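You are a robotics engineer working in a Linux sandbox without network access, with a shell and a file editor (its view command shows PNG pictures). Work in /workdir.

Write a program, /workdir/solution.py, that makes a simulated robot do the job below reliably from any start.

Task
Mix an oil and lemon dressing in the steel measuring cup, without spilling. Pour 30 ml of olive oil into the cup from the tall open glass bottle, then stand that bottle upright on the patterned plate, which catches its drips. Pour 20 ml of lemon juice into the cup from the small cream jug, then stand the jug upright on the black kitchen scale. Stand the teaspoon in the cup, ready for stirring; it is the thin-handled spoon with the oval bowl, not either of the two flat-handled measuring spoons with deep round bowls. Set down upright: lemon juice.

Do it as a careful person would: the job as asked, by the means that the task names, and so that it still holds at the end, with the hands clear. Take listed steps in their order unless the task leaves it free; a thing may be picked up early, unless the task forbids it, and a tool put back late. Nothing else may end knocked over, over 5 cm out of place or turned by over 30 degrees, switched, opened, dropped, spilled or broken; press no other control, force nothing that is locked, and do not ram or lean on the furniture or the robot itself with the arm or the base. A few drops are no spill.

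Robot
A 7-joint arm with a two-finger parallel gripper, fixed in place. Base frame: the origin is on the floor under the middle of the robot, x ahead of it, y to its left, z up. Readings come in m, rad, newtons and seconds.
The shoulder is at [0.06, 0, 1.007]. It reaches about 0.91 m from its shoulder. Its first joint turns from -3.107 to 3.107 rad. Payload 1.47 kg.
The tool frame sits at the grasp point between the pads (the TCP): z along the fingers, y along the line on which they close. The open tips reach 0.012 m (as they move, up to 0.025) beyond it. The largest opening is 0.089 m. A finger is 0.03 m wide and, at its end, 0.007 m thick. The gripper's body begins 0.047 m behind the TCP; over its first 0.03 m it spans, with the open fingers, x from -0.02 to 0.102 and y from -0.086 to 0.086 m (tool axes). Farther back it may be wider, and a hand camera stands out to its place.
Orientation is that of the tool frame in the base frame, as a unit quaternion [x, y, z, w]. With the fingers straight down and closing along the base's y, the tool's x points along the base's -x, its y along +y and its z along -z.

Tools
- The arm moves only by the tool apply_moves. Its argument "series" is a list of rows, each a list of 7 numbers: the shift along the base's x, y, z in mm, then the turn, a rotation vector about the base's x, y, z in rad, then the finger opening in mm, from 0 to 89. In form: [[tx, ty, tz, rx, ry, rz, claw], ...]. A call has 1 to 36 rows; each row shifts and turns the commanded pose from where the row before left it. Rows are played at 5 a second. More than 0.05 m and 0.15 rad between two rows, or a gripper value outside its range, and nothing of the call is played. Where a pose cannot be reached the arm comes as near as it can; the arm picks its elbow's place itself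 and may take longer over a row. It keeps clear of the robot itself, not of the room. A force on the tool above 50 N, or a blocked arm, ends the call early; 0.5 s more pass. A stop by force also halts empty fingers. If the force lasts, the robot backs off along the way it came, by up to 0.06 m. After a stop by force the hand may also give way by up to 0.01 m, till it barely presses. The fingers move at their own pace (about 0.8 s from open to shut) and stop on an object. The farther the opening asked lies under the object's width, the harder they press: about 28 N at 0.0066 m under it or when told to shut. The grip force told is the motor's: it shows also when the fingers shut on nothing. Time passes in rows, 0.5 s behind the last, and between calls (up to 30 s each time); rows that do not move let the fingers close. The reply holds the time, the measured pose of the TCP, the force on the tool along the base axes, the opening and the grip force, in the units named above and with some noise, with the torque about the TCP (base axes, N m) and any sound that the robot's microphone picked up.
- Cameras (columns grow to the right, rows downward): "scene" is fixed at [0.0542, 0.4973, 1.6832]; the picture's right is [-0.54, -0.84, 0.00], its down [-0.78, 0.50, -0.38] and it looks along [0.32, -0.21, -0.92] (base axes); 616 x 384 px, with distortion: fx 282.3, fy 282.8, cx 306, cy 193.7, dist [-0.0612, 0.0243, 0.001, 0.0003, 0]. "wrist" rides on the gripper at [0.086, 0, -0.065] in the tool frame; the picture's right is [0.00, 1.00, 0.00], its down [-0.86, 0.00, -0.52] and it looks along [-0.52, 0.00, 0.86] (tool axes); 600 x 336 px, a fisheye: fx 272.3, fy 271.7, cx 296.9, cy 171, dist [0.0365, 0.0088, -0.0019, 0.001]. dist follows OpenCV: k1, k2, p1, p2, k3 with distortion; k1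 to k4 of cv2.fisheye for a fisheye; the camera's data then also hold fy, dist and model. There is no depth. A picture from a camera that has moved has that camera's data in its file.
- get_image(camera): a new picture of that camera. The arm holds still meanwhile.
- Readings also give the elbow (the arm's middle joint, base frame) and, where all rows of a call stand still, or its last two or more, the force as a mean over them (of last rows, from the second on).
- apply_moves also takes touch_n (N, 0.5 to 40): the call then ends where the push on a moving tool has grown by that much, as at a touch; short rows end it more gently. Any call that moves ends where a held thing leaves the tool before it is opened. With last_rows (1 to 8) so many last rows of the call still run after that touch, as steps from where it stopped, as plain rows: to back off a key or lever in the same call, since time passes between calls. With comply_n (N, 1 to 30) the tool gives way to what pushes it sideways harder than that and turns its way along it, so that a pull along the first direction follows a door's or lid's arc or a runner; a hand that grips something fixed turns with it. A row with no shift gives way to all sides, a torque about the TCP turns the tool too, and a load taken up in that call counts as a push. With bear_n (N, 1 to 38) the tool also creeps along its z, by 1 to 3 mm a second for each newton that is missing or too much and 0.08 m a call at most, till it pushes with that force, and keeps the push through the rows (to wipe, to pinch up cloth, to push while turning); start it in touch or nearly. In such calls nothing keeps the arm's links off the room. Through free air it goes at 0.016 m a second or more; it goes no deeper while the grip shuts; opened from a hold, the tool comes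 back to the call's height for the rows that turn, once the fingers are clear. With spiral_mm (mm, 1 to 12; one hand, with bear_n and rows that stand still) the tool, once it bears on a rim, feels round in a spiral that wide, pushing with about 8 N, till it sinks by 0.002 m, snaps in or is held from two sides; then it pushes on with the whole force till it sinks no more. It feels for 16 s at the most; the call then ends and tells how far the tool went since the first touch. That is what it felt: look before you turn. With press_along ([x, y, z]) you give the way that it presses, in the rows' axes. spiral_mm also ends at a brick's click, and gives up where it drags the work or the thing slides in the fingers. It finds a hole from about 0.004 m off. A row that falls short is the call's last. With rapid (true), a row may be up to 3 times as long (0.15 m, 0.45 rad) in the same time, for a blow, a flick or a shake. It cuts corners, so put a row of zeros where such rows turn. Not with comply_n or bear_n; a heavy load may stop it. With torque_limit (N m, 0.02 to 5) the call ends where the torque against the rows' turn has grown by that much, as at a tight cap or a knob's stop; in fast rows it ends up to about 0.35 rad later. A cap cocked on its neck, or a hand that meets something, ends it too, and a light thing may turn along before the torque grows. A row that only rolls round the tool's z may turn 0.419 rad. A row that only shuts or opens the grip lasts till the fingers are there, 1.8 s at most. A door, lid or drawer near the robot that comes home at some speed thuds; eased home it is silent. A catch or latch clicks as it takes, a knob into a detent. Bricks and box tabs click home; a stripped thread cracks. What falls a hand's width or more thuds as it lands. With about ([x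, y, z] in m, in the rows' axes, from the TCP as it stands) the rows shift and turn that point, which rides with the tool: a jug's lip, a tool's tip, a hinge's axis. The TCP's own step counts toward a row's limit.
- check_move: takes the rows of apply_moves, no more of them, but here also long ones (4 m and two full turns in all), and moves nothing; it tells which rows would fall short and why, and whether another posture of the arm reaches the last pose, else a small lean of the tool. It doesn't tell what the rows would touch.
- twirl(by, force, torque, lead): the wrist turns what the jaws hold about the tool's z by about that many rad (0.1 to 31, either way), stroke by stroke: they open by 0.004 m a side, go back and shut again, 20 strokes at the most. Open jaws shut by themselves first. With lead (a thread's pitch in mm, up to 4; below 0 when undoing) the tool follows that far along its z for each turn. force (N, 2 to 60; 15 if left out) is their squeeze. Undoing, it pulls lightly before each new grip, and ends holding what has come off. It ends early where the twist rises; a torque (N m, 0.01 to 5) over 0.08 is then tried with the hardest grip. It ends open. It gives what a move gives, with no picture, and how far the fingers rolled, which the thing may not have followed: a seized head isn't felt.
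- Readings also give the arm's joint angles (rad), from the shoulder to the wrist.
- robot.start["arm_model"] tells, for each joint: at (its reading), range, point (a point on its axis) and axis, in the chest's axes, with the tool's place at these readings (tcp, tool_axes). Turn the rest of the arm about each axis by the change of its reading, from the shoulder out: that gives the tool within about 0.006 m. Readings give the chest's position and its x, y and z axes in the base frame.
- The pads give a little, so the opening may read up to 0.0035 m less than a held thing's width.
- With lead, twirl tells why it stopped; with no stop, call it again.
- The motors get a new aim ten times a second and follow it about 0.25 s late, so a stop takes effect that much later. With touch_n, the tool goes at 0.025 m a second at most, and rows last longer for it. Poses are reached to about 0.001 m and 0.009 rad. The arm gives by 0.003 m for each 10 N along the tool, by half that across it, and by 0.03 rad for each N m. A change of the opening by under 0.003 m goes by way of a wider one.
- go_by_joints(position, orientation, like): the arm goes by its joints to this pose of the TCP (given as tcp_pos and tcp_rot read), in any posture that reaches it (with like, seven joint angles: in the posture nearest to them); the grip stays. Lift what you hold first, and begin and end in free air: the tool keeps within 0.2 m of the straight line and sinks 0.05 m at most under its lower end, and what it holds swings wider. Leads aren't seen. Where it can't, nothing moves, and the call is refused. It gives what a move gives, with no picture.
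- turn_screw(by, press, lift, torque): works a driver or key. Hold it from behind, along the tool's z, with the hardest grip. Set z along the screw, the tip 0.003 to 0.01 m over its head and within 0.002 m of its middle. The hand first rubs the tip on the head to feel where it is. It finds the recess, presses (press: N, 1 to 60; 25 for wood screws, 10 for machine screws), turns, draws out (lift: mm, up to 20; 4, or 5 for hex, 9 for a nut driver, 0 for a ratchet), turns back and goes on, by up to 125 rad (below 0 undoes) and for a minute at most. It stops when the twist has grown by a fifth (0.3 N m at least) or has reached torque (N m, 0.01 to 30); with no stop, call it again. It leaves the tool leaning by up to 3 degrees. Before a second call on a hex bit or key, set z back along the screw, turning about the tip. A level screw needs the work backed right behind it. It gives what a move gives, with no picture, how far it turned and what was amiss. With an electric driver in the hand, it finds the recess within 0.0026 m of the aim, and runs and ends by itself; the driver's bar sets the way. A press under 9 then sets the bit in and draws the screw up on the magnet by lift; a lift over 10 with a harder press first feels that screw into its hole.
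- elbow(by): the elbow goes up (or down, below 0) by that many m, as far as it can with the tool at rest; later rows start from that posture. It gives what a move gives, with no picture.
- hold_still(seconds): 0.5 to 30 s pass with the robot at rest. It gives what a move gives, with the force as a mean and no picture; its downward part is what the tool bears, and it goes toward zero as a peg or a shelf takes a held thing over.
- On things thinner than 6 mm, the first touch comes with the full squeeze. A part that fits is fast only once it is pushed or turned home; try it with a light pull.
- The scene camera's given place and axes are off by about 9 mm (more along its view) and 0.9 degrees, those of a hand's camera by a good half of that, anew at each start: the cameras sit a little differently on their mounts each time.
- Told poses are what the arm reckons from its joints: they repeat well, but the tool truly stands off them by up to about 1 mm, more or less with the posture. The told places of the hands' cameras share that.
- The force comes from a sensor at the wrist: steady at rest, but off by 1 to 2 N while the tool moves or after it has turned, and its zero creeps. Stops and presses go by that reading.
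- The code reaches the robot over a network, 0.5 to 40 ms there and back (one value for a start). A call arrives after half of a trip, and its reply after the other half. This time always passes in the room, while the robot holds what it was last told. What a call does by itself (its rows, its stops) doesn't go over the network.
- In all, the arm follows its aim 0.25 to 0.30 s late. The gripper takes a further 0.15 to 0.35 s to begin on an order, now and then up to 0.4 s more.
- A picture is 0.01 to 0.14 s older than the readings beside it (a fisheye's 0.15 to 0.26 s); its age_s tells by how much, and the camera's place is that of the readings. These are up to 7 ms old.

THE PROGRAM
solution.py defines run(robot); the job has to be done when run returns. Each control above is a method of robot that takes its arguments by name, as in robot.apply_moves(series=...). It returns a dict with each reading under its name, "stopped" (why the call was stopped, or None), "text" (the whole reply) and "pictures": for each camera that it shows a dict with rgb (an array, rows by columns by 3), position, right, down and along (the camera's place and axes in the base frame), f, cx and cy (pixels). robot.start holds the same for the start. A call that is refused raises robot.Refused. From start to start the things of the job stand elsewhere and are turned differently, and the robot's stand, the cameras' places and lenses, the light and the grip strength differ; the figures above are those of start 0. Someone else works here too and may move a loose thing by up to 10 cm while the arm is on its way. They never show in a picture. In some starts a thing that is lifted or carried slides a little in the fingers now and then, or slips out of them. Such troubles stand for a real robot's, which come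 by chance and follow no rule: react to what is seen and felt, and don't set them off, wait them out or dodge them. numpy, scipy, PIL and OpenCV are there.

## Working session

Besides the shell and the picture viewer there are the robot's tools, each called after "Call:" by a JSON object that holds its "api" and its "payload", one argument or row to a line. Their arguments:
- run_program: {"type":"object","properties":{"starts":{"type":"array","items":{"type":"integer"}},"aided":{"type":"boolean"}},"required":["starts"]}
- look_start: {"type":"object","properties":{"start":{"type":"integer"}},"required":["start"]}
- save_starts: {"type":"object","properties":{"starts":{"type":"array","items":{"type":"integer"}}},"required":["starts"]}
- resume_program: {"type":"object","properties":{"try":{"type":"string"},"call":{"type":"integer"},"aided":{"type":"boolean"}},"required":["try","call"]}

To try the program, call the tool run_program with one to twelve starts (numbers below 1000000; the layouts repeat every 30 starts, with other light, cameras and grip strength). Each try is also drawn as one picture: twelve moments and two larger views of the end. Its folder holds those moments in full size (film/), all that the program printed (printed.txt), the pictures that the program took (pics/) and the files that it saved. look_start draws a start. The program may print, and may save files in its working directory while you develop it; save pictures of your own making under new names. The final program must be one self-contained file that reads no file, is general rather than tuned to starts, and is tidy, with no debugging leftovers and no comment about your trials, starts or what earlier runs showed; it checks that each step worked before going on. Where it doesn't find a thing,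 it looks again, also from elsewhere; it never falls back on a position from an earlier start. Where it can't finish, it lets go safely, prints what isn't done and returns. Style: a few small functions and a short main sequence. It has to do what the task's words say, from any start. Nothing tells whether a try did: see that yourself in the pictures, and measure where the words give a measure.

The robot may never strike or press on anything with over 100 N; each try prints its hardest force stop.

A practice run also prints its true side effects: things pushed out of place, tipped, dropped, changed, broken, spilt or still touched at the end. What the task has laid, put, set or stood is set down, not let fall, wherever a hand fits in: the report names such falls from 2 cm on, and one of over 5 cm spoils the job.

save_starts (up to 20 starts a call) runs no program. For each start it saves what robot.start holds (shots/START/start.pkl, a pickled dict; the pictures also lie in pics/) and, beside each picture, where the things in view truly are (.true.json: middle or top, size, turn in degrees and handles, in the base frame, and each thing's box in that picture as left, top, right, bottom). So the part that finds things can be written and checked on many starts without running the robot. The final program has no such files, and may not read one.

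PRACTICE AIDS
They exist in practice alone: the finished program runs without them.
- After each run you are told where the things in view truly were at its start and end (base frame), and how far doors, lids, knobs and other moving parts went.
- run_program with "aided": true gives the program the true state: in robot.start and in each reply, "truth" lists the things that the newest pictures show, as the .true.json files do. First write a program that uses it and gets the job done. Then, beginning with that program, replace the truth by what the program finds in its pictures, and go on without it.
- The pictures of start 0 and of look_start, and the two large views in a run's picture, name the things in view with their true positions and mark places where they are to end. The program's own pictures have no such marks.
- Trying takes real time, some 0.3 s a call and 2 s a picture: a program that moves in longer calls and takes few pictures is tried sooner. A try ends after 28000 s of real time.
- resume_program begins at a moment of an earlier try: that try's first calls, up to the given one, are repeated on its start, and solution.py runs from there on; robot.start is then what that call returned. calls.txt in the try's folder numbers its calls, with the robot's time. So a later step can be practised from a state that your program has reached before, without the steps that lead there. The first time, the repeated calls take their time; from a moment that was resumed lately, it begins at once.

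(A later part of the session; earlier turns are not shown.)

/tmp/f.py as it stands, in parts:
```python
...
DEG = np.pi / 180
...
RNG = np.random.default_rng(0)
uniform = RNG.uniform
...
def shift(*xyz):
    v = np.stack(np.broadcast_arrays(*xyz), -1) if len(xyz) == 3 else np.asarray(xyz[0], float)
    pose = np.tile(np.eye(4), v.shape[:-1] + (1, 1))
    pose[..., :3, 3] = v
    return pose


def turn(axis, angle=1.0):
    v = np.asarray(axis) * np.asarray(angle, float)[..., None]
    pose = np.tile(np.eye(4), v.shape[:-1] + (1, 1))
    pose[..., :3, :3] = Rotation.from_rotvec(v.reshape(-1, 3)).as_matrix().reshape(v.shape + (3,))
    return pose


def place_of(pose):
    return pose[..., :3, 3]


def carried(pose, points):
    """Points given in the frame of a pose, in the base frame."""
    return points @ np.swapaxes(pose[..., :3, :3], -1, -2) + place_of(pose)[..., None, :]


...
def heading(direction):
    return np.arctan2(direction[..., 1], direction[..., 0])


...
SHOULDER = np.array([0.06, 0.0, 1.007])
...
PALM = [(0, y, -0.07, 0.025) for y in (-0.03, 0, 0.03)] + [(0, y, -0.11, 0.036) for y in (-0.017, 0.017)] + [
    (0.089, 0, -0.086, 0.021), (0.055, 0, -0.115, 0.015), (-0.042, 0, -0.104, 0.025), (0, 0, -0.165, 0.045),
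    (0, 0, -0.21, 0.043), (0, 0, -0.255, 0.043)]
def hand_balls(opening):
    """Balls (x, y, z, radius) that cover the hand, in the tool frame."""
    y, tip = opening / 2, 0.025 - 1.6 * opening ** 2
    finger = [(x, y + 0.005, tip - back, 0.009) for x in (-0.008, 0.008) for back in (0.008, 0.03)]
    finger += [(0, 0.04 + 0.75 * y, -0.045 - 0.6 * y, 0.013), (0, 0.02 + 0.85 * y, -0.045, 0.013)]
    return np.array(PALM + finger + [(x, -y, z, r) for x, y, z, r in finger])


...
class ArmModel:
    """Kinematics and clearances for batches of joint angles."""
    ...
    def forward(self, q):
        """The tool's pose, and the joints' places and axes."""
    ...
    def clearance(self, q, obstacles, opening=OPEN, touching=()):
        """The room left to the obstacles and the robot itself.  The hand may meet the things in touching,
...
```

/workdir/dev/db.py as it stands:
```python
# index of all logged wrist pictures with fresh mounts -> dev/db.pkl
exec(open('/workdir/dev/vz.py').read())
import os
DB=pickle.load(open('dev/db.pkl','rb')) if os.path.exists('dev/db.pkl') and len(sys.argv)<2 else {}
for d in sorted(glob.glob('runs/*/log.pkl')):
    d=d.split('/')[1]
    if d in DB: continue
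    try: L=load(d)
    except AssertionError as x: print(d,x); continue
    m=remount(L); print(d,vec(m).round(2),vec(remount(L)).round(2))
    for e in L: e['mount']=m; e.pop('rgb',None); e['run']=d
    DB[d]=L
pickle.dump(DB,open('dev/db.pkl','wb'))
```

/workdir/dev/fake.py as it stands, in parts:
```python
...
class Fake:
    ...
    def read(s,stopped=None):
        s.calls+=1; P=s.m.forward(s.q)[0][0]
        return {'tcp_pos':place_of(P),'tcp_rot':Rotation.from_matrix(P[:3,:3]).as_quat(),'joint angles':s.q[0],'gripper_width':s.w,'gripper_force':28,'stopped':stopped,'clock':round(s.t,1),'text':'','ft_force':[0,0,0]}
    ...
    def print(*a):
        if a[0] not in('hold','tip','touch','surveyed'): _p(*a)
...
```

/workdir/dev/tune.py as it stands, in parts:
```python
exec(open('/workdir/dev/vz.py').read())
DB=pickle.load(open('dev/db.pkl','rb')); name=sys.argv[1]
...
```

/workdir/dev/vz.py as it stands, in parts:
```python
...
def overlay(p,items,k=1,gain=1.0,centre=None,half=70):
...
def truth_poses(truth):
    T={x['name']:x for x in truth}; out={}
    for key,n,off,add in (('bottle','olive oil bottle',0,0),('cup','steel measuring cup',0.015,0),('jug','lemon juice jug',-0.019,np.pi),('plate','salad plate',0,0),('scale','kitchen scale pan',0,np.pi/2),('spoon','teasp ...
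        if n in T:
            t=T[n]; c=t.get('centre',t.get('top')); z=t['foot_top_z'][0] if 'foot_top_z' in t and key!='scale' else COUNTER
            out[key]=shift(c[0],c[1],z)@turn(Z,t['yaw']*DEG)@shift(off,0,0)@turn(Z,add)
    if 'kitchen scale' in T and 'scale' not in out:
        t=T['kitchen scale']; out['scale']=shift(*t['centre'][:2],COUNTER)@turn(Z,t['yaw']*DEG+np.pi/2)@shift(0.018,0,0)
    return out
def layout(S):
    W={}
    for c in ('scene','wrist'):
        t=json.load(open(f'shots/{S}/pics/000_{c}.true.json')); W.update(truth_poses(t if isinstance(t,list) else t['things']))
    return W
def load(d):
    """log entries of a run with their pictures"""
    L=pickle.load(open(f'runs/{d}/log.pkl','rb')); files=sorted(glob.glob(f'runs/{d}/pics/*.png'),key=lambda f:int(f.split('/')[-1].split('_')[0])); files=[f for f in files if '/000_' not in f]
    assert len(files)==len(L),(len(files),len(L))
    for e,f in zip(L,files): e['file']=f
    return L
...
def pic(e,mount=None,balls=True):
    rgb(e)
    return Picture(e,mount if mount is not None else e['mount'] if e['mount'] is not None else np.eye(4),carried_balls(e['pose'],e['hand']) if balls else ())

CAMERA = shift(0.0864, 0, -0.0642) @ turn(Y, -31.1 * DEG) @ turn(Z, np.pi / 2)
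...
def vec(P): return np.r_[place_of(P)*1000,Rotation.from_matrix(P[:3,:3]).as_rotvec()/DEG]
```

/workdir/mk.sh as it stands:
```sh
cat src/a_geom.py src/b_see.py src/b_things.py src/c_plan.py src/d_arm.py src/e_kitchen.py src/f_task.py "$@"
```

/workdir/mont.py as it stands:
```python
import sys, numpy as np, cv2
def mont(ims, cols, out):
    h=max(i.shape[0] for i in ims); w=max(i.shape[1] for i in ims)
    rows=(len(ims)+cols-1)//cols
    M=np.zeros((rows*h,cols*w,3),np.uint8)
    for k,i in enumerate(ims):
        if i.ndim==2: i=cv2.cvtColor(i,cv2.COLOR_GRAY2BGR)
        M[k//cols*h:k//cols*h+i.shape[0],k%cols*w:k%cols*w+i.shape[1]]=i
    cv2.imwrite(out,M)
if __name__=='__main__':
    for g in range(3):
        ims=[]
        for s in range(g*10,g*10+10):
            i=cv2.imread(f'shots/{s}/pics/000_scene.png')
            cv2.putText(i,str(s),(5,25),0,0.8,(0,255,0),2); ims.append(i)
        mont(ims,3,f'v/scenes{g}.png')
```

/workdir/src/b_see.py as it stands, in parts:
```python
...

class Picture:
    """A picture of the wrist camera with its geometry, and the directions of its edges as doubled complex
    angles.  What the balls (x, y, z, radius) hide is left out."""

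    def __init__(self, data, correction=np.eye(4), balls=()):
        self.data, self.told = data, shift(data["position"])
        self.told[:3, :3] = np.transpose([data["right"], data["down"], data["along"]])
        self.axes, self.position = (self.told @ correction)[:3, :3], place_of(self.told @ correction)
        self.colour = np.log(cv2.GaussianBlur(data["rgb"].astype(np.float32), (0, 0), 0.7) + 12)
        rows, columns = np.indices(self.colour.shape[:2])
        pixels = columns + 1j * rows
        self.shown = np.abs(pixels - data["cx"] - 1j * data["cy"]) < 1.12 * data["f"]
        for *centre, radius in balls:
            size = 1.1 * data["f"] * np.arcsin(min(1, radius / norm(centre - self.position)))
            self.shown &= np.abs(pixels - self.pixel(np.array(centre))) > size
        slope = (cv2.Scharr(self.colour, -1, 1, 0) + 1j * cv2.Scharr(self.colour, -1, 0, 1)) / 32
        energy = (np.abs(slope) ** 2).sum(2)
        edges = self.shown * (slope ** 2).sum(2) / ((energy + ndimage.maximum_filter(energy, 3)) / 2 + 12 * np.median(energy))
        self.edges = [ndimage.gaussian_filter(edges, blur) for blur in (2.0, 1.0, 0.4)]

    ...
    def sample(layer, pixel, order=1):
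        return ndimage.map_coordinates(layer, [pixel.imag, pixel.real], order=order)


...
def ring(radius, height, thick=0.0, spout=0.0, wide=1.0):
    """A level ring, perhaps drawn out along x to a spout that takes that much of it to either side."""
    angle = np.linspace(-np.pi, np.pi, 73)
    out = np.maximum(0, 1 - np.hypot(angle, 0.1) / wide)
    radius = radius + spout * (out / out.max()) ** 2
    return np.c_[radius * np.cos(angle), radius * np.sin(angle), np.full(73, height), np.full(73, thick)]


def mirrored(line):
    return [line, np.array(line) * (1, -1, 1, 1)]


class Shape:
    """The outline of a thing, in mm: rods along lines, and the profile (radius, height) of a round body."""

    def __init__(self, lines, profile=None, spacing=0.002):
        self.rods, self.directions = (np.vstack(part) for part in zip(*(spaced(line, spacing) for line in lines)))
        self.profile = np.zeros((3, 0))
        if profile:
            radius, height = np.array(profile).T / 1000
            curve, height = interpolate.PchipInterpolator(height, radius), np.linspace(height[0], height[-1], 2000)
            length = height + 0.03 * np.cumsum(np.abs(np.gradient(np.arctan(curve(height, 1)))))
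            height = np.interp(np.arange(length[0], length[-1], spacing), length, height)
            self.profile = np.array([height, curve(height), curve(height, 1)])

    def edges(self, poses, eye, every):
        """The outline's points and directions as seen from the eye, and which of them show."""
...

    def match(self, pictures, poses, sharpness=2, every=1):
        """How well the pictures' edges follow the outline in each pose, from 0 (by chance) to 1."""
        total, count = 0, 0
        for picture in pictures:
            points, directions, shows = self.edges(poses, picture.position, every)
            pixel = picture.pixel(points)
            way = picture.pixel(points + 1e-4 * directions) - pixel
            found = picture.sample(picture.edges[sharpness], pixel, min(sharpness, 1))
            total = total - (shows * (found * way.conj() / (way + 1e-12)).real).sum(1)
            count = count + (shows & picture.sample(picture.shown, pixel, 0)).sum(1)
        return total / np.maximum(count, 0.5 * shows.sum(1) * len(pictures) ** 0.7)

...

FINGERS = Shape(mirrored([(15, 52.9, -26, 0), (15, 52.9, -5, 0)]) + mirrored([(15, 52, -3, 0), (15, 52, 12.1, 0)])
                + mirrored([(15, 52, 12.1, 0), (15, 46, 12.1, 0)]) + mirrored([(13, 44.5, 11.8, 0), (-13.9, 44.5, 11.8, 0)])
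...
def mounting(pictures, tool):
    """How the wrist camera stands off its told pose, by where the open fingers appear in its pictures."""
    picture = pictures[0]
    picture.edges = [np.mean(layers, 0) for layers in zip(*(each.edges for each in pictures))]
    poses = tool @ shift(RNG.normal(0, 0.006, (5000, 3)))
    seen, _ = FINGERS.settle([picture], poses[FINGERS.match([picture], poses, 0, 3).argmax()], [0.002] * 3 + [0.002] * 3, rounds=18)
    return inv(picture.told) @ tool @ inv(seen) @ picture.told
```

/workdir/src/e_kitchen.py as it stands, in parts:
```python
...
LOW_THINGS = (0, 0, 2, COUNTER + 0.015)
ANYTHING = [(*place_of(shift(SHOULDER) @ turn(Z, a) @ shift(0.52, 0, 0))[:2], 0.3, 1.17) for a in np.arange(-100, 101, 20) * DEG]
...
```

View /workdir/v/s.png

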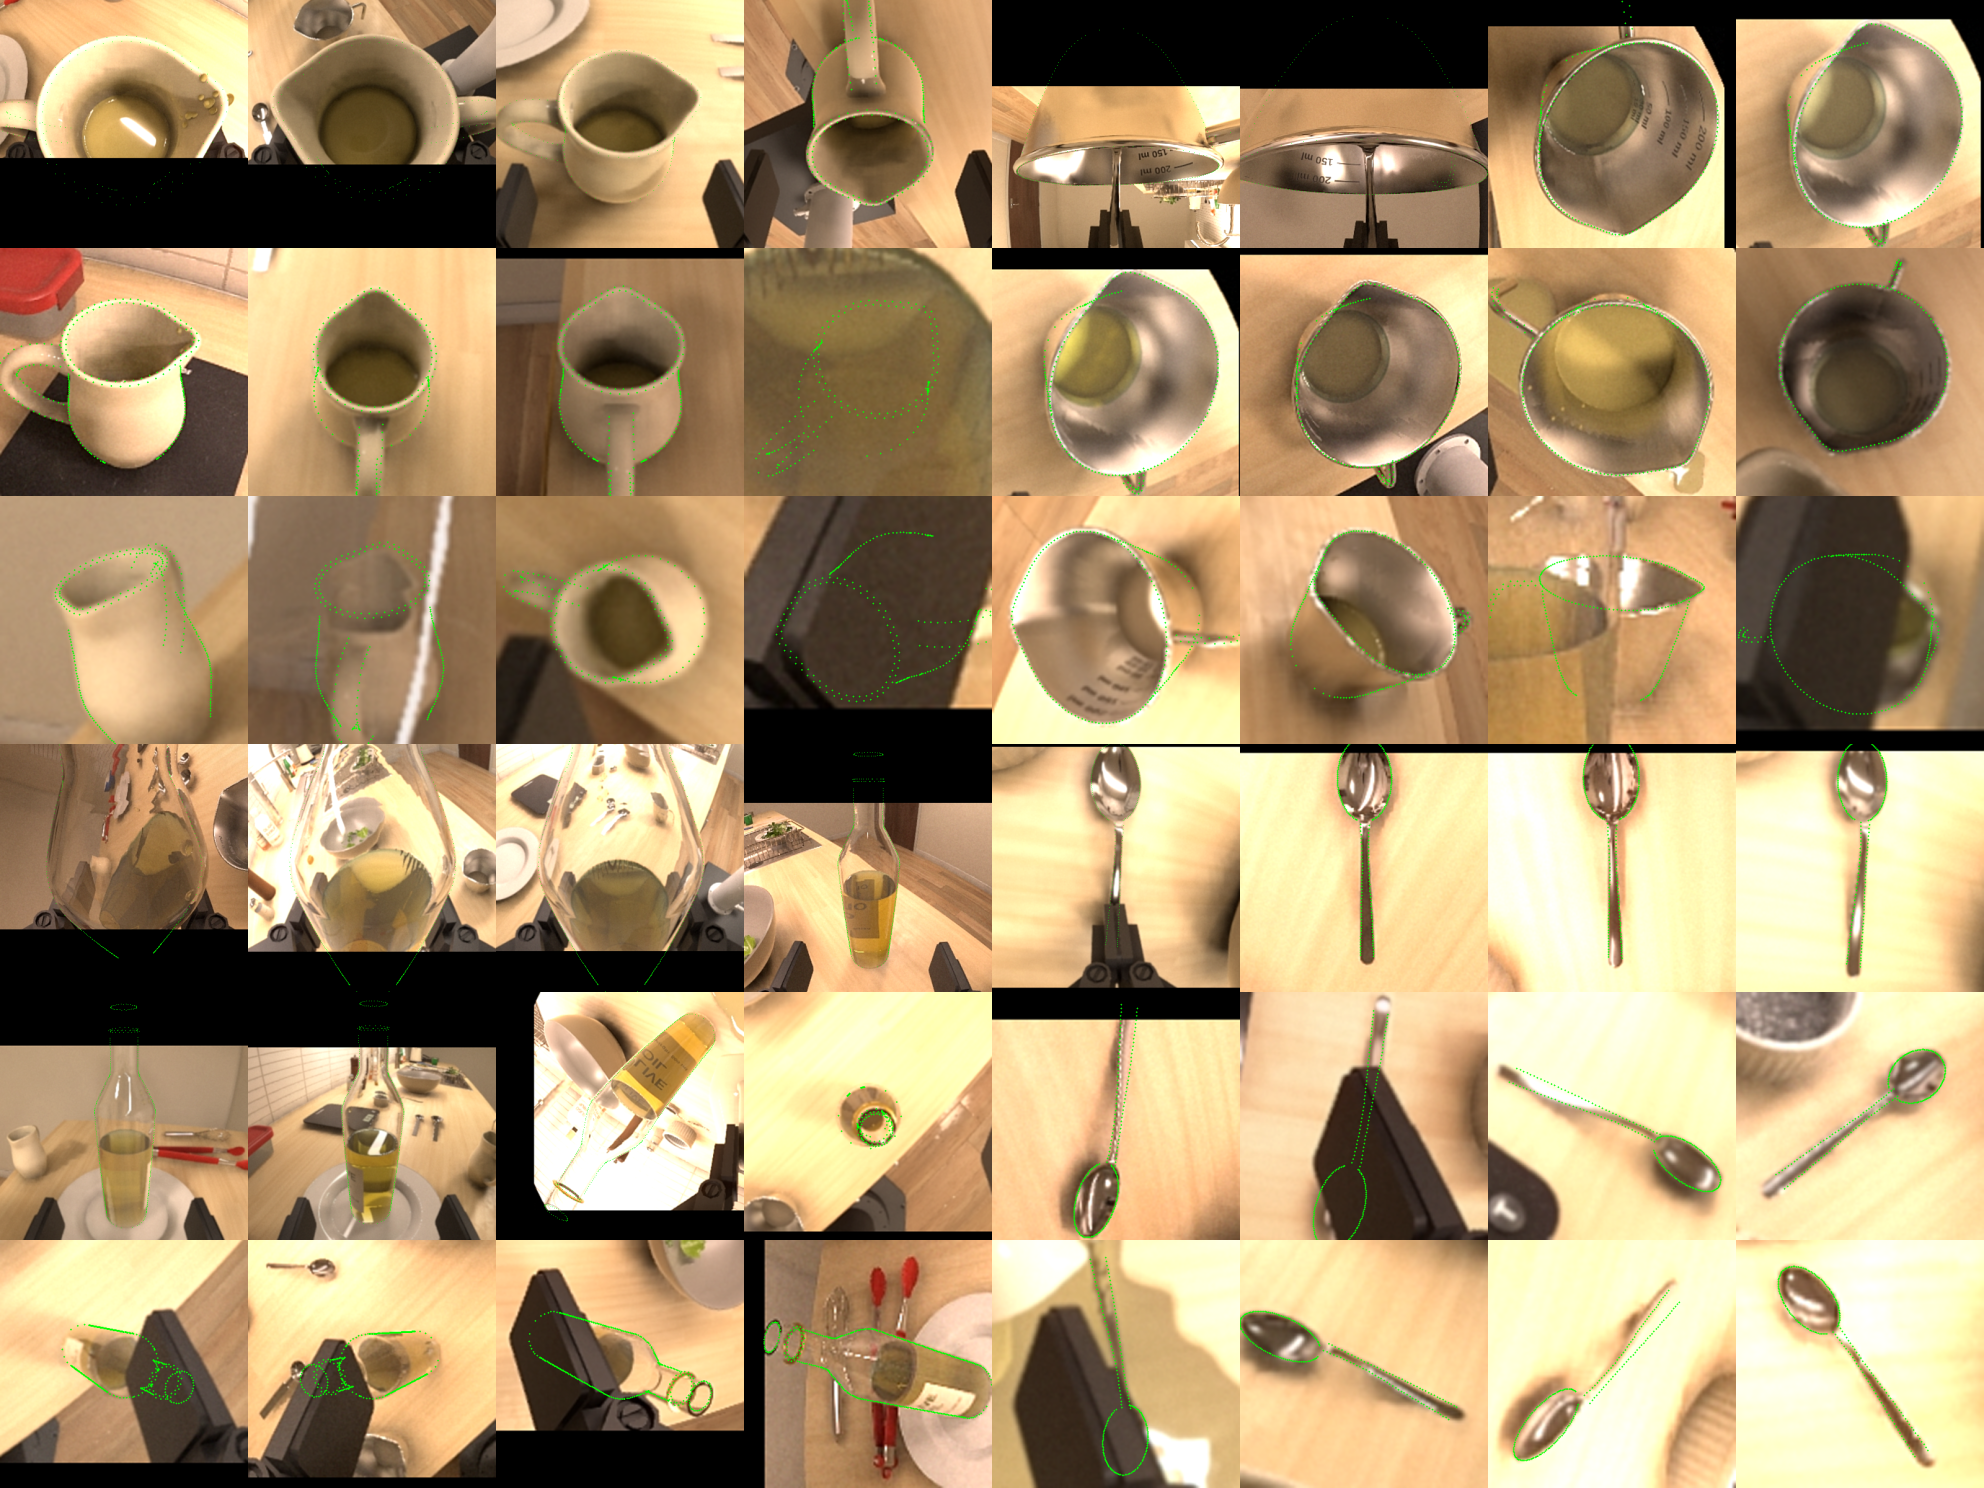

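```bash
cd /workdir; python3 - <<'E'
s=open('src/b_see.py').read()
s=s.replace("self.edges = [ndimage.gaussian_filter(edges, blur) for blur in (2.0, 1.0, 0.4)]","self.edges = [ndimage.gaussian_filter(edges, blur) for blur in BLURS]")
s=s.replace("class Picture:","BLURS = np.array([0.4, 1, 2, 3.5, 6])\n\n\nclass Picture:")
a=s.index("    def match(self"); b=s.index("FINGERS = ")
s=s[:a]+'''    def match(self, pictures, poses, slack=0.0, every=1):
        """How well the pictures' edges follow the outline in each pose, give or take the slack: from 0 (by
        chance) to 1."""
        total, count = np.zeros((2, len(poses)))
        for picture in pictures:
            rays = carried(poses, self.rods[:, :3].mean(0)[None])[:, 0] - picture.position
            distance = norm(rays, axis=1)
            ahead = np.flatnonzero(rays @ picture.axes[:, 2] > 0.35 * distance)
            for part in np.split(ahead, range(2000, len(ahead), 2000)) if len(ahead) else ():
                points, directions, shows = self.edges(poses[part], picture.position, every)
                pixel = picture.pixel(points)
                way = picture.pixel(points + 1e-4 * directions) - pixel
                blur = np.abs(BLURS - slack * picture.data["f"] / np.median(distance[ahead])).argmin()
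                found = picture.sample(picture.edges[blur], pixel, int(blur < 2))
                total[part] -= (shows * (found * way.conj() / (way + 1e-12)).real).sum(1)
                count[part] += (shows & picture.sample(picture.shown, pixel, 0)).sum(1)
        return total / np.maximum(count, 0.5 * (len(self.rods) + self.profile.shape[1]) / every * len(pictures) ** 0.7)

    def settle(self, pictures, pose, spread, about=(0, 0, 0), rounds=12):
        """The best matching pose near the given one, and its match.  spread: how far it may be off along
        its own x, y and z and in its turns round them, which go about a point of it."""
        mean, scatter, weights = np.zeros(6), np.diag(spread), np.linspace(2, 0, 12) / 12
        for left in np.linspace(1, 0, rounds):
            change = mean + RNG.normal(0, 1, (200, len(scatter))) @ scatter
            poses = pose @ shift(change[:, :3] + about) @ turn(change[:, 3:]) @ shift(-np.array(about))
            match = self.match(pictures, poses, 0.6 * max(spread[:3]) * left ** 3, 3 if left > 0.3 else 1)
            best = change[np.argsort(0.002 * ((change / np.maximum(spread, 1e-9)) ** 2).sum(1) - match)[:12]]
            mean, scatter = weights @ best, (best - mean) * np.sqrt(weights)[:, None]
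        return poses[match.argmax()], match.max()

    def search(self, pictures, centre, reach):
        """The best matching upright pose within reach of the centre, and its match."""
        slack = self.slack
        x, y = np.mgrid[-reach:reach:slack, -reach:reach:slack].reshape(2, -1)
        x, y = np.tile([x, y], 1 + 20000 // len(x))
        poses = (shift(centre + np.c_[x, y, 0 * x]) @ turn(Z, uniform(-np.pi, np.pi, len(x))))[np.hypot(x, y) < reach]
        for keep, copies, spin in ((300, 40, 3), (150, 30, 0.15), (30, 40, 0.05), (4, 1, 0)):
            poses = poses[np.argsort(-self.match(pictures, poses, slack, 5))]
            cells = np.c_[place_of(poses) / (3 * self.slack), heading(poses[:, :3, 0]) * (spin < 1)].round()
            poses = np.repeat(poses[np.sort(np.unique(cells, axis=0, return_index=True)[1])[:keep]], copies, 0)
            slack *= 0.7
            jitter = RNG.normal(0, 1, (len(poses), 3)) * (slack, slack, spin) * (np.arange(len(poses)) % copies > 0)[:, None]
            poses = poses @ shift(jitter * (1, 1, 0)) @ turn(Z, jitter[:, 2])
        return max((self.settle(pictures, pose, [0.002, 0.002, 0, 0, 0, 0.04], rounds=8) for pose in poses), key=lambda fit: fit[1])


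'''+s[b:]
s=s.replace("def __init__(self, lines, profile=None, spacing=0.002):\n","def __init__(self, lines, profile=None, spacing=0.002, slack=0.005):\n        self.slack = slack\n")
s=s.replace("FINGERS.match([picture], poses, 0, 3)","FINGERS.match([picture], poses, 0.001, 3)").replace("[0.002] * 3 + [0.002] * 3","[0.002] * 6")
open('src/b_see.py','w').write(s)
s=open('dev/vz.py').read()
s=s.replace("('spoon','teaspoon',0,0)","('spoon','teaspoon',0.0477,0)"); open('dev/vz.py','w').write(s)
s=open('dev/log.py').read()
s=s.replace("('spoon','teaspoon',0,0)","('spoon','teaspoon',0.0477,0)"); open('dev/log.py','w').write(s)
E
cat > src/b_things.py <<'E'


def rod(radius, *points):
    """A line through points (x, z)."""
    return [(x, 0, z, radius) for x, z in points]


def frame(left, right, half, height):
    """The four sides of a level oblong."""
    return [[(x, -half, height, 0), (x, half, height, 0)] for x in (left, right)] + mirrored([(left, half, height, 0), (right, half, height, 0)])


SHAPES = dict(
    bottle=Shape([ring(12.6, 245.7, 1), ring(11.4, 267.6)],
                 [(27, 0), (31.2, 5), (31.2, 166), (29, 175), (24, 185), (18.8, 195), (13.6, 205), (12.5, 215), (12.5, 240)], 0.003),
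    cup=Shape([ring(42, 64.8, 0, 5.6, 0.6), rod(1.15, (-43, 60), (-58, 59.4), (-65.4, 54), (-71, 35))], [(23.7, 0), (25.7, 2), (34.6, 31), (40.7, 60)]),
    jug=Shape([ring(29.4, 98.5, 1.1, 7.5, 0.76), rod(5.7, (-32, 84), (-50, 86), (-64, 79), (-71.6, 65), (-66, 48), (-53, 33), (-40, 26))],
              [(28.8, 0), (31.1, 8), (34.8, 20), (37.6, 35), (35, 52), (32.2, 66), (30.4, 80)]),
    plate=Shape([ring(114.6, 20.3), ring(79.4, 14.8), ring(64.9, 4.5)], spacing=0.006, slack=0.008),
    scale=Shape(frame(-126, 91.6, 84, 16) + frame(-115.2, -90.3, 30.3, 18), spacing=0.005, slack=0.008),
    spoon=Shape([ring(14, 7.4) * (1.6, 1, 1, 1), [(-23, 0, 12.5, 2.3), (-44, 0, 11, 1.8), (-79, 0, 6.9, 3.2), (-115, 0, 3.2, 4.2)]], spacing=0.001, slack=0.004),
    salt=Shape([ring(42.4, 45, 1.8)], [(40, 0), (43, 4), (43.3, 40)]),
    bowl=Shape([ring(116.3, 91.8)], spacing=0.006, slack=0.008))
E
cat > dev/t_id.py <<'E'
exec(open('/workdir/dev/vz.py').read())
DB=pickle.load(open('dev/db.pkl','rb'))
for d in sys.argv[1:]:
    L=DB[d]; P=[pic(e) for e in L[:5]]; T=dict(L[6]['true']); 
    for e in L:
        for n,p in e['true'].items(): T.setdefault(n,p)
    T['bowl']=T['scale']@shift(-0.203,-0.47,0); out=[]
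    for n,sh in SHAPES.items():
        t=time.time(); pose,m=sh.search(P,np.array([0.35,0,0.9]),0.8); v=vec(inv(T[n])@pose) if n in T else np.zeros(6)+999
        out.append('%s %.2f %s%.0fmm %s %.0fs'%(n,m,'!!' if norm(v[:3])>8 else '',norm(v[:3]),'%.0fd'%v[5] if n in('cup','jug','scale','spoon') else '',time.time()-t))
    print(d,' | '.join(out),flush=True)
E
export OMP_NUM_THREADS=1; python3 dev/t_id.py 009_start{2,3,4,5} > /tmp/1.txt 2>&1 & python3 dev/t_id.py 009_start{7,9,10,22}; wait; cat /tmp/1.txt
```

```text
009_start7 bottle 0.55 2mm  3s | cup 0.29 !!440mm -111d 4s | jug 0.35 3mm -0d 5s | plate 0.46 4mm  3s | scale 0.58 3mm -0d 2s | spoon 0.38 !!639mm -46d 6s | salt 0.44 3mm  4s | bowl 0.16 !!942mm  1s
009_start9 bottle 0.40 2mm  3s | cup 0.47 1mm 166d 4s | jug 0.41 2mm 0d 4s | plate 0.62 2mm  3s | scale 0.66 1mm -0d 2s | spoon 0.46 !!47mm -0d 10s | salt 0.39 2mm  6s | bowl 0.61 1mm  1s
009_start10 bottle 0.44 4mm  4s | cup 0.42 2mm -3d 6s | jug 0.30 7mm -8d 6s | plate 0.52 6mm  5s | scale 0.63 7mm 0d 3s | spoon 0.43 !!766mm 179d 10s | salt 0.39 8mm  6s | bowl 0.60 6mm  2s
009_start22 bottle 0.39 1mm  4s | cup 0.38 !!354mm 173d 7s | jug 0.42 6mm 69d 8s | plate 0.52 4mm  5s | scale 0.59 6mm -0d 3s | spoon 0.47 !!572mm -13d 8s | salt 0.34 6mm  6s | bowl 0.57 4mm  2s
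009_start2 bottle 0.48 2mm  3s | cup 0.51 3mm 3d 4s | jug 0.38 3mm -2d 4s | plate 0.52 1mm  3s | scale 0.61 1mm -0d 2s | spoon 0.42 !!286mm -9d 6s | salt 0.39 1mm  4s | bowl 0.60 1mm  1s
009_start3 bottle 0.24 !!740mm  3s | cup 0.42 3mm 41d 4s | jug 0.49 3mm 1d 4s | plate 0.54 3mm  3s | scale 0.58 3mm 0d 2s | spoon 0.45 !!620mm 59d 8s | salt 0.36 4mm  8s | bowl 0.51 2mm  1s
009_start4 bottle 0.39 4mm  4s | cup 0.43 3mm -1d 6s | jug 0.32 2mm 3d 6s | plate 0.52 4mm  3s | scale 0.57 4mm -0d 3s | spoon 0.46 !!43mm 0d 10s | salt 0.33 7mm  5s | bowl 0.62 3mm  3s
009_start5 bottle 0.45 1mm  6s | cup 0.41 3mm -2d 7s | jug 0.33 2mm 0d 7s | plate 0.57 2mm  5s | scale 0.68 3mm -0d 3s | spoon 0.45 !!564mm -5d 8s | salt 0.41 3mm  5s | bowl 0.65 3mm  2s
```

```bash
cd /workdir; python3 - <<'E'
s=open('dev/db.py').read()
s=s.replace("    for e in L: e['mount']=m;","    if d[:3]<='011':\n        for e in L:\n            for k in ('true','poses'):\n                if 'spoon' in e[k]: e[k]=dict(e[k],spoon=e[k]['spoon']@shift(0.0477,0,0))\n            if e['held']=='spoon': e['grip']=shift(-0.0477,0,0)@e['grip']\n    for e in L: e['mount']=m;")
open('dev/db.py','w').write(s)
E
python3 dev/db.py new > /dev/null; cat > /tmp/a.py <<'E'
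exec(open('/workdir/dev/vz.py').read())
DB=pickle.load(open('dev/db.pkl','rb')); ims=[]
for d,n in (('009_start7','spoon'),('009_start10','spoon'),('009_start22','spoon'),('009_start2','spoon'),('009_start3','spoon'),('009_start5','spoon'),('009_start7','cup'),('009_start22','cup'),('009_start3','bottle'),('009_start9','cup')):
    L=DB[d]; P=[pic(e) for e in L[:5]]; T=L[6]['true']; sh=SHAPES[n]
    pose,m=sh.search(P,np.array([0.35,0,0.9]),0.8); p2,m2=sh.settle(P,T[n],[.003,.003,0,0,0,.03])
    print(d,n,round(m,2),round(m2,2),vec(inv(T['scale'])@pose).round(0))
    for q in (pose,p2):
        b=max(P,key=lambda p:sh.match([p],q[None])[0]); ims.append(overlay(b,[(sh,q,(0,255,0))],3,1,place_of(q),50))
mont(ims,6,'v/s.png')
E
python3 /tmp/a.py; python3 - <<'E'
exec(open('/workdir/dev/vz.py').read())
import collections
R=collections.defaultdict(list)
for S in range(30):
    if S==28: continue
    W=layout(S)
    for n,P in W.items(): R[n].append(np.r_[place_of(inv(W['scale'])@P)[:2],norm((place_of(P)-SHOULDER)[:2]),heading(place_of(P)-SHOULDER)/DEG])
for n in R: print(n,len(R[n]),np.min(R[n],0).round(2),np.max(R[n],0).round(2))
E
```

```text
009_start7 spoon 0.42 0.42 [-299. -297.    0.   -0.   -0. -124.]
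009_start10 spoon 0.44 0.41 [-296.  480.    0.   -0.   -0. -169.]
009_start22 spoon 0.46 0.39 [-133.  420.    0.    0.    0.  175.]
009_start2 spoon 0.41 0.44 [-202.  416.    0.    0.    0.  173.]
009_start3 spoon 0.41 0.5 [-257.  389.    0.   -0.   -0. -170.]
009_start5 spoon 0.47 0.47 [-162. -156.    0.    0.    0.  176.]
009_start7 cup 0.29 0.25 [-108. -275.    0.    0.    0.   58.]
009_start22 cup 0.37 0.35 [-430.  324.    0.    0.    0.  -10.]
009_start3 bottle 0.25 0.07 [ 123. -390.    0.    0.    0.  128.]
009_start9 cup 0.47 0.47 [-543. -232.    0.    0.    0.   25.]
bottle 29 [ -0.59  -0.52   0.27 -96.89] [-0.34 -0.16  0.68 23.48]
cup 29 [ -0.58  -0.25   0.27 -80.9 ] [-0.39  0.11  0.49 65.2 ]
jug 29 [ -0.61   0.06   0.27 -20.62] [-0.39  0.39  0.61 94.16]
plate 29 [ -0.31   0.17   0.55 -33.61] [-0.11  0.35  0.87 77.65]
scale 29 [ -0.    -0.     0.69 -51.66] [ 0.    0.    0.88 55.32]
spoon 29 [ -0.41  -0.31   0.48 -81.58] [-0.08 -0.1   0.8  43.89]
big 16 [ -0.31  -0.05   0.38 -60.5 ] [-0.31 -0.05  0.54 50.49]
small 10 [ -0.25  -0.05   0.46 -56.21] [-0.25 -0.05  0.6  48.68]
salt 1 [-0.1  -0.2   0.76 30.02] [-0.1  -0.2   0.76 30.02]
```

View /workdir/v/s.png

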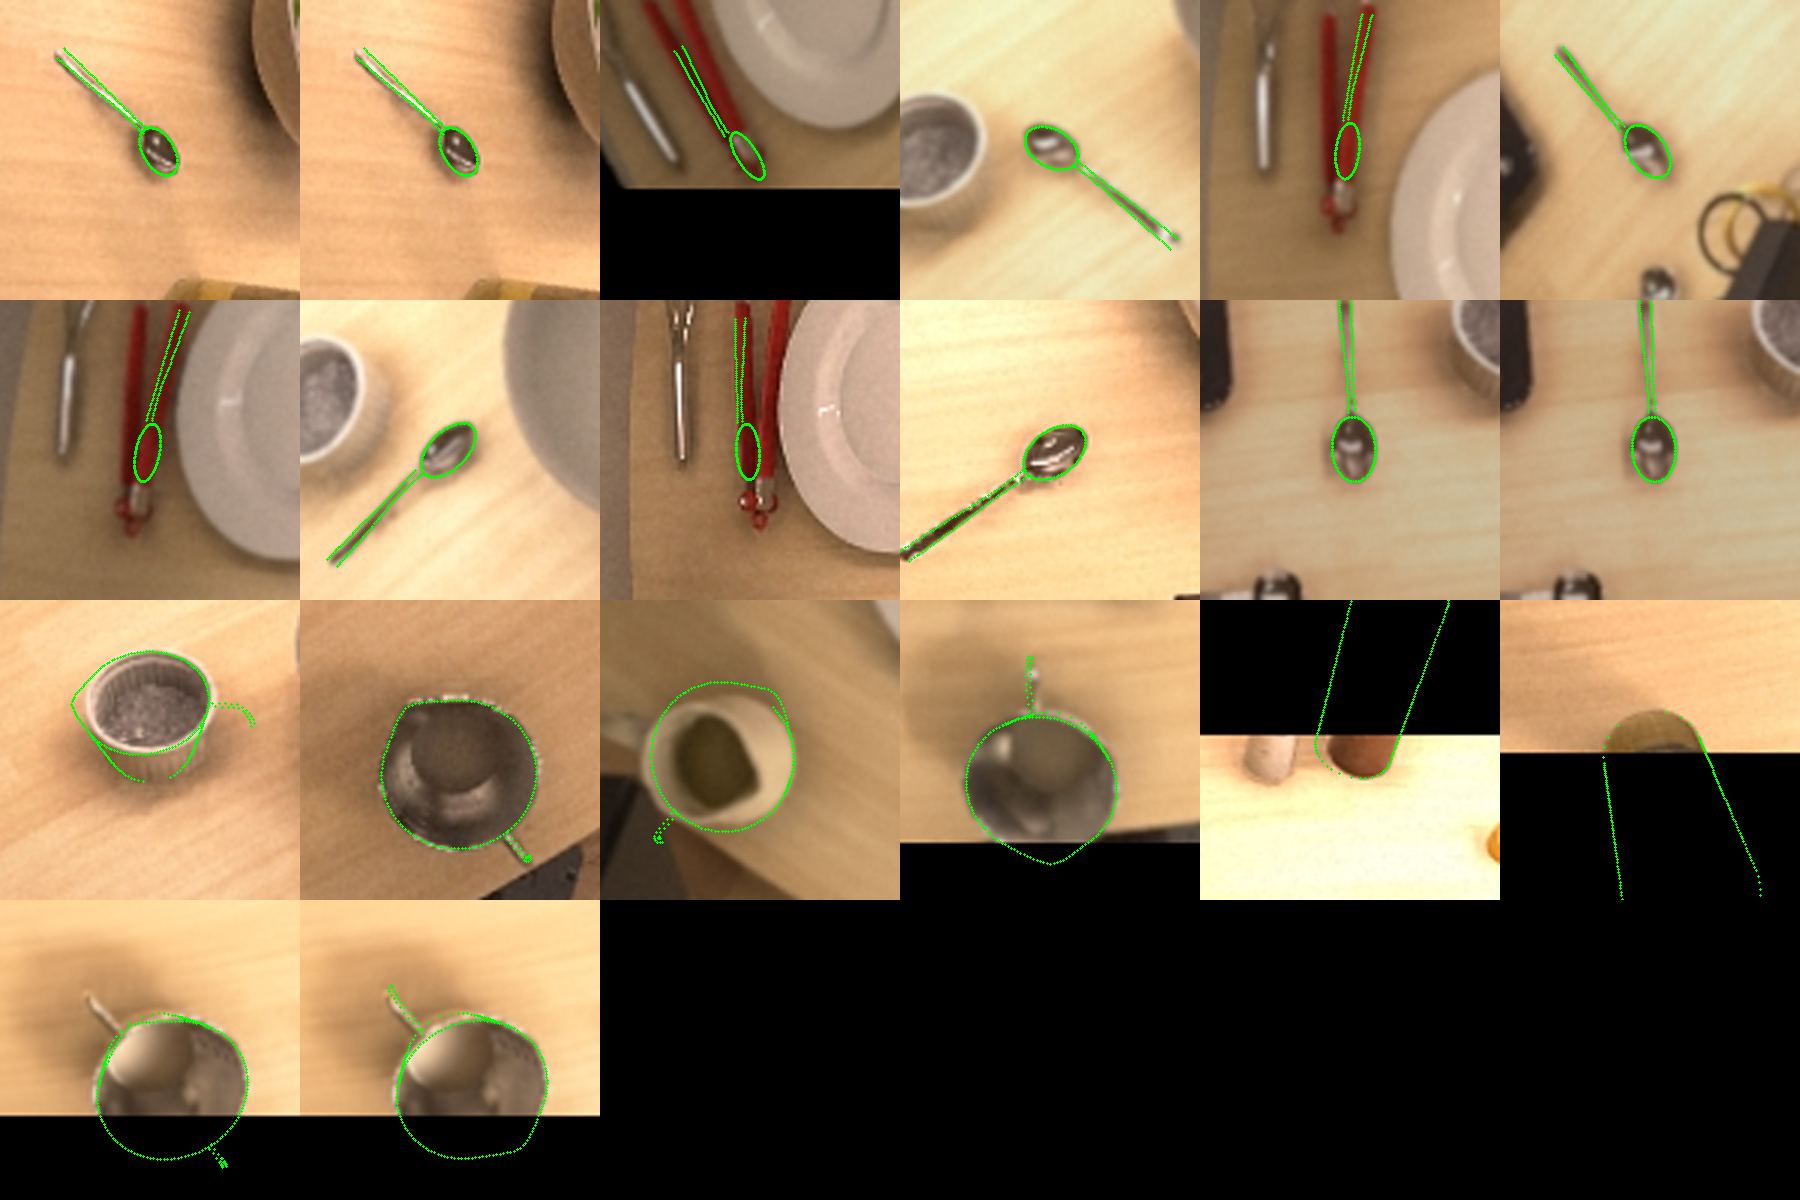

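```bash
cd /workdir; cat > /tmp/a.py <<'E'
exec(open('/workdir/dev/vz.py').read()); exec(open('src/d_arm.py').read()); exec(open('src/e_kitchen.py').read())
st=pickle.load(open('shots/0/start.pkl','rb')); m=ArmModel(st)
Ws=[layout(S) for S in range(30) if S!=28]
K=dict(bottle=[(0,0,0),(0,0,.1),(0,0,.18),(0,0,.268)],cup=[(.04,0,.065),(-.06,0,.065),(0,.04,.065),(0,-.04,.065)],jug=[(.04,0,.1),(-.07,0,.07),(0,.04,.05),(0,-.04,.05)],spoon=[(0,0,0),(-.04,0,0),(-.08,0,0),(-.115,0,0)],plate=[(.11,0,0),(-.11,0,0),(0,.11,0),(0,-.11,0)],scale=[(.09,.08,0),(.09,-.08,0),(-.12,.08,0),(-.12,-.08,0)])
pts=np.array([[carried(W[n],np.array(K[n])) for n in K] for W in Ws]); F=hand_balls(.089)[len(PALM):]
def ev(qs):
    P=m.forward(qs)[0]; vis=[]
    for T in P:
        c=T@CAMERA; r=pts.reshape(-1,3)-place_of(c); d=norm(r,axis=1); l=r/d[:,None]@c[:3,:3]; t=np.arccos(l[:,2]); fr=(t<1.05)&(np.abs(l[:,1]/np.sinc(t/np.pi))<.57)
        b=carried(T,F[:,:3])-place_of(c); dep=r/d[:,None]@b.T; hid=(((b**2).sum(1)-dep**2<(1.15*F[:,3])**2)&(dep>0)).any(1)
        vis.append((fr&~hid)*np.minimum(1,0.55/d)**2)
    return np.sum(vis,0).reshape(pts.shape[:3]).mean(2)
R=[]
for n,ext in ((7,84),):
  for q2 in np.arange(-1.0,-0.2,.1):
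    for q4 in np.arange(1.2,2.3,.1):
        for dq in np.arange(-1.6,-0.6,.1):
            qs=np.array([[a,q2,0,q4,0,q4-q2+dq,0] for a in np.linspace(-ext,ext,n)*DEG]); fine=np.array([[a,q2,0,q4,0,q4-q2+dq,0] for a in np.linspace(-ext,ext,30)*DEG])
            cl=m.clearance(fine,ANYTHING+[LOW_THINGS]).min()
            if cl<0.03: continue
            v=ev(qs); c=(m.forward(qs[n//2][None])[0][0]@CAMERA); R.append((np.sort(v.ravel())[:6].mean(),qs[0,[1,3,5]].round(2),round(cl,3),v.min(0).round(1),v.mean(0).round(1),place_of(c).round(2),c[:3,2].round(2)))
R.sort(key=lambda r:-r[0])
for r in R[:8]: print(r)
qs=np.array([[a,-.42,0,1.8,0,1.05,0] for a in np.linspace(-76,76,5)*DEG]); v=ev(qs); print(v.min(0).round(1),v.mean(0).round(1),m.clearance(qs,ANYTHING))
E
python3 /tmp/a.py
```

```text
(np.float64(1.3246629497799576), array([-0.4,  1.8,  1.2]), np.float64(0.035), array([0.8, 1.7, 1.5, 2.9, 1.5, 2.1]), array([3. , 2.3, 2.6, 4.2, 3.6, 2.7]), array([ 0.55, -0.  ,  1.36]), array([-0.,  0., -1.]))
(np.float64(1.2527651698749844), array([-0.4,  1.8,  1.3]), np.float64(0.035), array([1. , 1.8, 1.9, 3. , 0.6, 1.4]), array([3.2, 2.8, 3.2, 4.3, 3.4, 2.4]), array([ 0.54, -0.  ,  1.34]), array([-0.1 ,  0.  , -0.99]))
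(np.float64(1.2032388717946414), array([-0.3,  1.7,  1.3]), np.float64(0.044), array([0.8, 1.7, 1.7, 3. , 0.8, 1.7]), array([3.1, 2.5, 2.8, 4.3, 3.5, 2.6]), array([ 0.57, -0.  ,  1.34]), array([-0.1 ,  0.  , -0.99]))
(np.float64(1.0705718199466356), array([-0.3,  1.7,  1.2]), np.float64(0.044), array([0.7, 1. , 1.2, 2.8, 1.5, 2.2]), array([2.6, 2.1, 2.4, 4. , 3.5, 2.8]), array([ 0.58, -0.  ,  1.36]), array([-0.,  0., -1.]))
(np.float64(0.9684560196093654), array([-0.4,  1.8,  1.4]), np.float64(0.035), array([0.9, 2. , 2.2, 2.1, 0.4, 1.1]), array([3.5, 3.4, 3.7, 4.1, 3.1, 1.8]), array([ 0.53, -0.  ,  1.31]), array([-0.2 ,  0.  , -0.98]))
(np.float64(0.9583333333333334), array([-0.4,  1.9,  1.1]), np.float64(0.035), array([0.8, 0.5, 1. , 2.9, 1.3, 2.1]), array([2.6, 2.1, 2.5, 4.2, 3.6, 2.7]), array([ 0.56, -0.  ,  1.33]), array([-0.,  0., -1.]))
(np.float64(0.8049875572652517), array([-0.3,  1.6,  1.2]), np.float64(0.036), array([0.4, 0.5, 0.8, 2.3, 1.8, 2.4]), array([2.4, 1.9, 2.1, 3.5, 3.2, 2.9]), array([ 0.57, -0.  ,  1.42]), array([ 0.1,  0. , -1. ]))
(np.float64(0.7916666666666666), array([-0.4,  1.8,  1.1]), np.float64(0.035), array([0.2, 0.5, 0.8, 2.7, 1.6, 2.3]), array([2.5, 1.9, 2.2, 3.8, 3.4, 2.9]), array([ 0.56, -0.  ,  1.38]), array([ 0.1,  0. , -1. ]))
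[0.  0.  0.  1.2 1.1 1.6] [1.7 1.2 1.5 2.7 2.3 2.1] [0.0472 0.0316 0.0853 0.1027 0.0645]
```

```bash
cd /workdir; python3 - <<'E'
s=open('/tmp/a.py').read(); s=s[:s.index("R=[]")]
s+='''
R=[]
for n,ext in ((7,84),(8,84),(9,88),(9,80)):
  for q2,q4 in ((-.4,1.8),(-.4,1.9),(-.4,1.75)):
    for a6 in np.arange(1.0,1.7,.1):
      for b6 in np.arange(1.0,1.7,.1):
        for roll in (0,.5,-.5):
            qs=np.array([[a,q2,0,q4,0,(a6,b6)[k%2],roll*(-1)**k] for k,a in enumerate(np.linspace(-ext,ext,n)*DEG)]); fine=np.vstack([np.linspace(a,b,5) for a,b in zip(qs,qs[1:])])
            cl=m.clearance(fine,ANYTHING+[LOW_THINGS]).min()
            if cl<0.03: continue
            v=ev(qs); R.append((np.sort(v.ravel())[:6].mean().round(2),n,ext,qs[0,[1,3,5,6]].round(2),qs[1,5].round(2),round(cl,3),v.min(0).round(1),v.mean(0).round(1)))
R.sort(key=lambda r:-r[0])
for n in (7,8,9):
  for r in [r for r in R if r[1]==n][:4]: print(*r)
'''
open('/tmp/b.py','w').write(s)
E
python3 /tmp/b.py
```

```text
1.5 7 84 [-0.4   1.75  1.1   0.  ] 1.6 0.035 [1.  1.7 1.8 2.  1.1 1.7] [3.  3.  3.1 3.7 2.8 2. ]
1.48 7 84 [-0.4   1.75  1.2   0.  ] 1.4 0.035 [1.2 1.9 1.7 3.  1.3 1.5] [3.2 2.7 2.9 4.2 3.4 2.3]
1.46 7 84 [-0.4   1.75  1.2   0.  ] 1.5 0.035 [1.2 1.9 2.  2.6 1.1 1.5] [3.2 3.1 3.3 4.1 3.3 2.1]
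1.45 7 84 [-0.4  1.8  1.2  0. ] 1.4 0.035 [1.2 2.  1.7 2.8 1.  1.5] [3.2 2.8 3.1 4.3 3.4 2.2]
1.66 8 84 [-0.4  1.8  1.3  0. ] 1.2 0.035 [1.  2.  2.2 3.3 1.5 2. ] [3.6 3.  3.3 4.9 4.  3. ]
1.66 8 84 [-0.4   1.75  1.4   0.  ] 1.2 0.035 [1.2 2.  2.3 3.3 1.2 1.9] [3.7 3.  3.5 4.7 3.8 2.8]
1.65 8 84 [-0.4   1.75  1.3   0.  ] 1.3 0.035 [1.  2.  2.  3.3 1.  2. ] [3.8 3.1 3.4 4.9 4.  3. ]
1.63 8 84 [-0.4   1.75  1.3   0.  ] 1.2 0.035 [1.2 2.  2.  3.3 1.4 2.3] [3.6 2.9 3.1 4.7 4.  3.1]
1.97 9 80 [-0.4   1.75  1.3   0.  ] 1.3 0.035 [1.  2.4 2.4 3.8 1.3 2.5] [4.5 3.8 4.  5.7 4.6 3.4]
1.91 9 80 [-0.4   1.75  1.2   0.  ] 1.6 0.035 [1.7 2.8 3.3 3.2 1.4 1.9] [4.5 4.5 4.5 5.  4.1 2.6]
1.87 9 80 [-0.4   1.75  1.1   0.  ] 1.6 0.035 [1.2 2.2 2.5 2.9 1.4 2. ] [4.1 4.  4.1 4.7 3.8 2.7]
1.87 9 80 [-0.4   1.75  1.2   0.  ] 1.5 0.035 [1.7 2.5 3.  3.3 1.5 2. ] [4.5 4.2 4.3 5.2 4.4 2.8]
```

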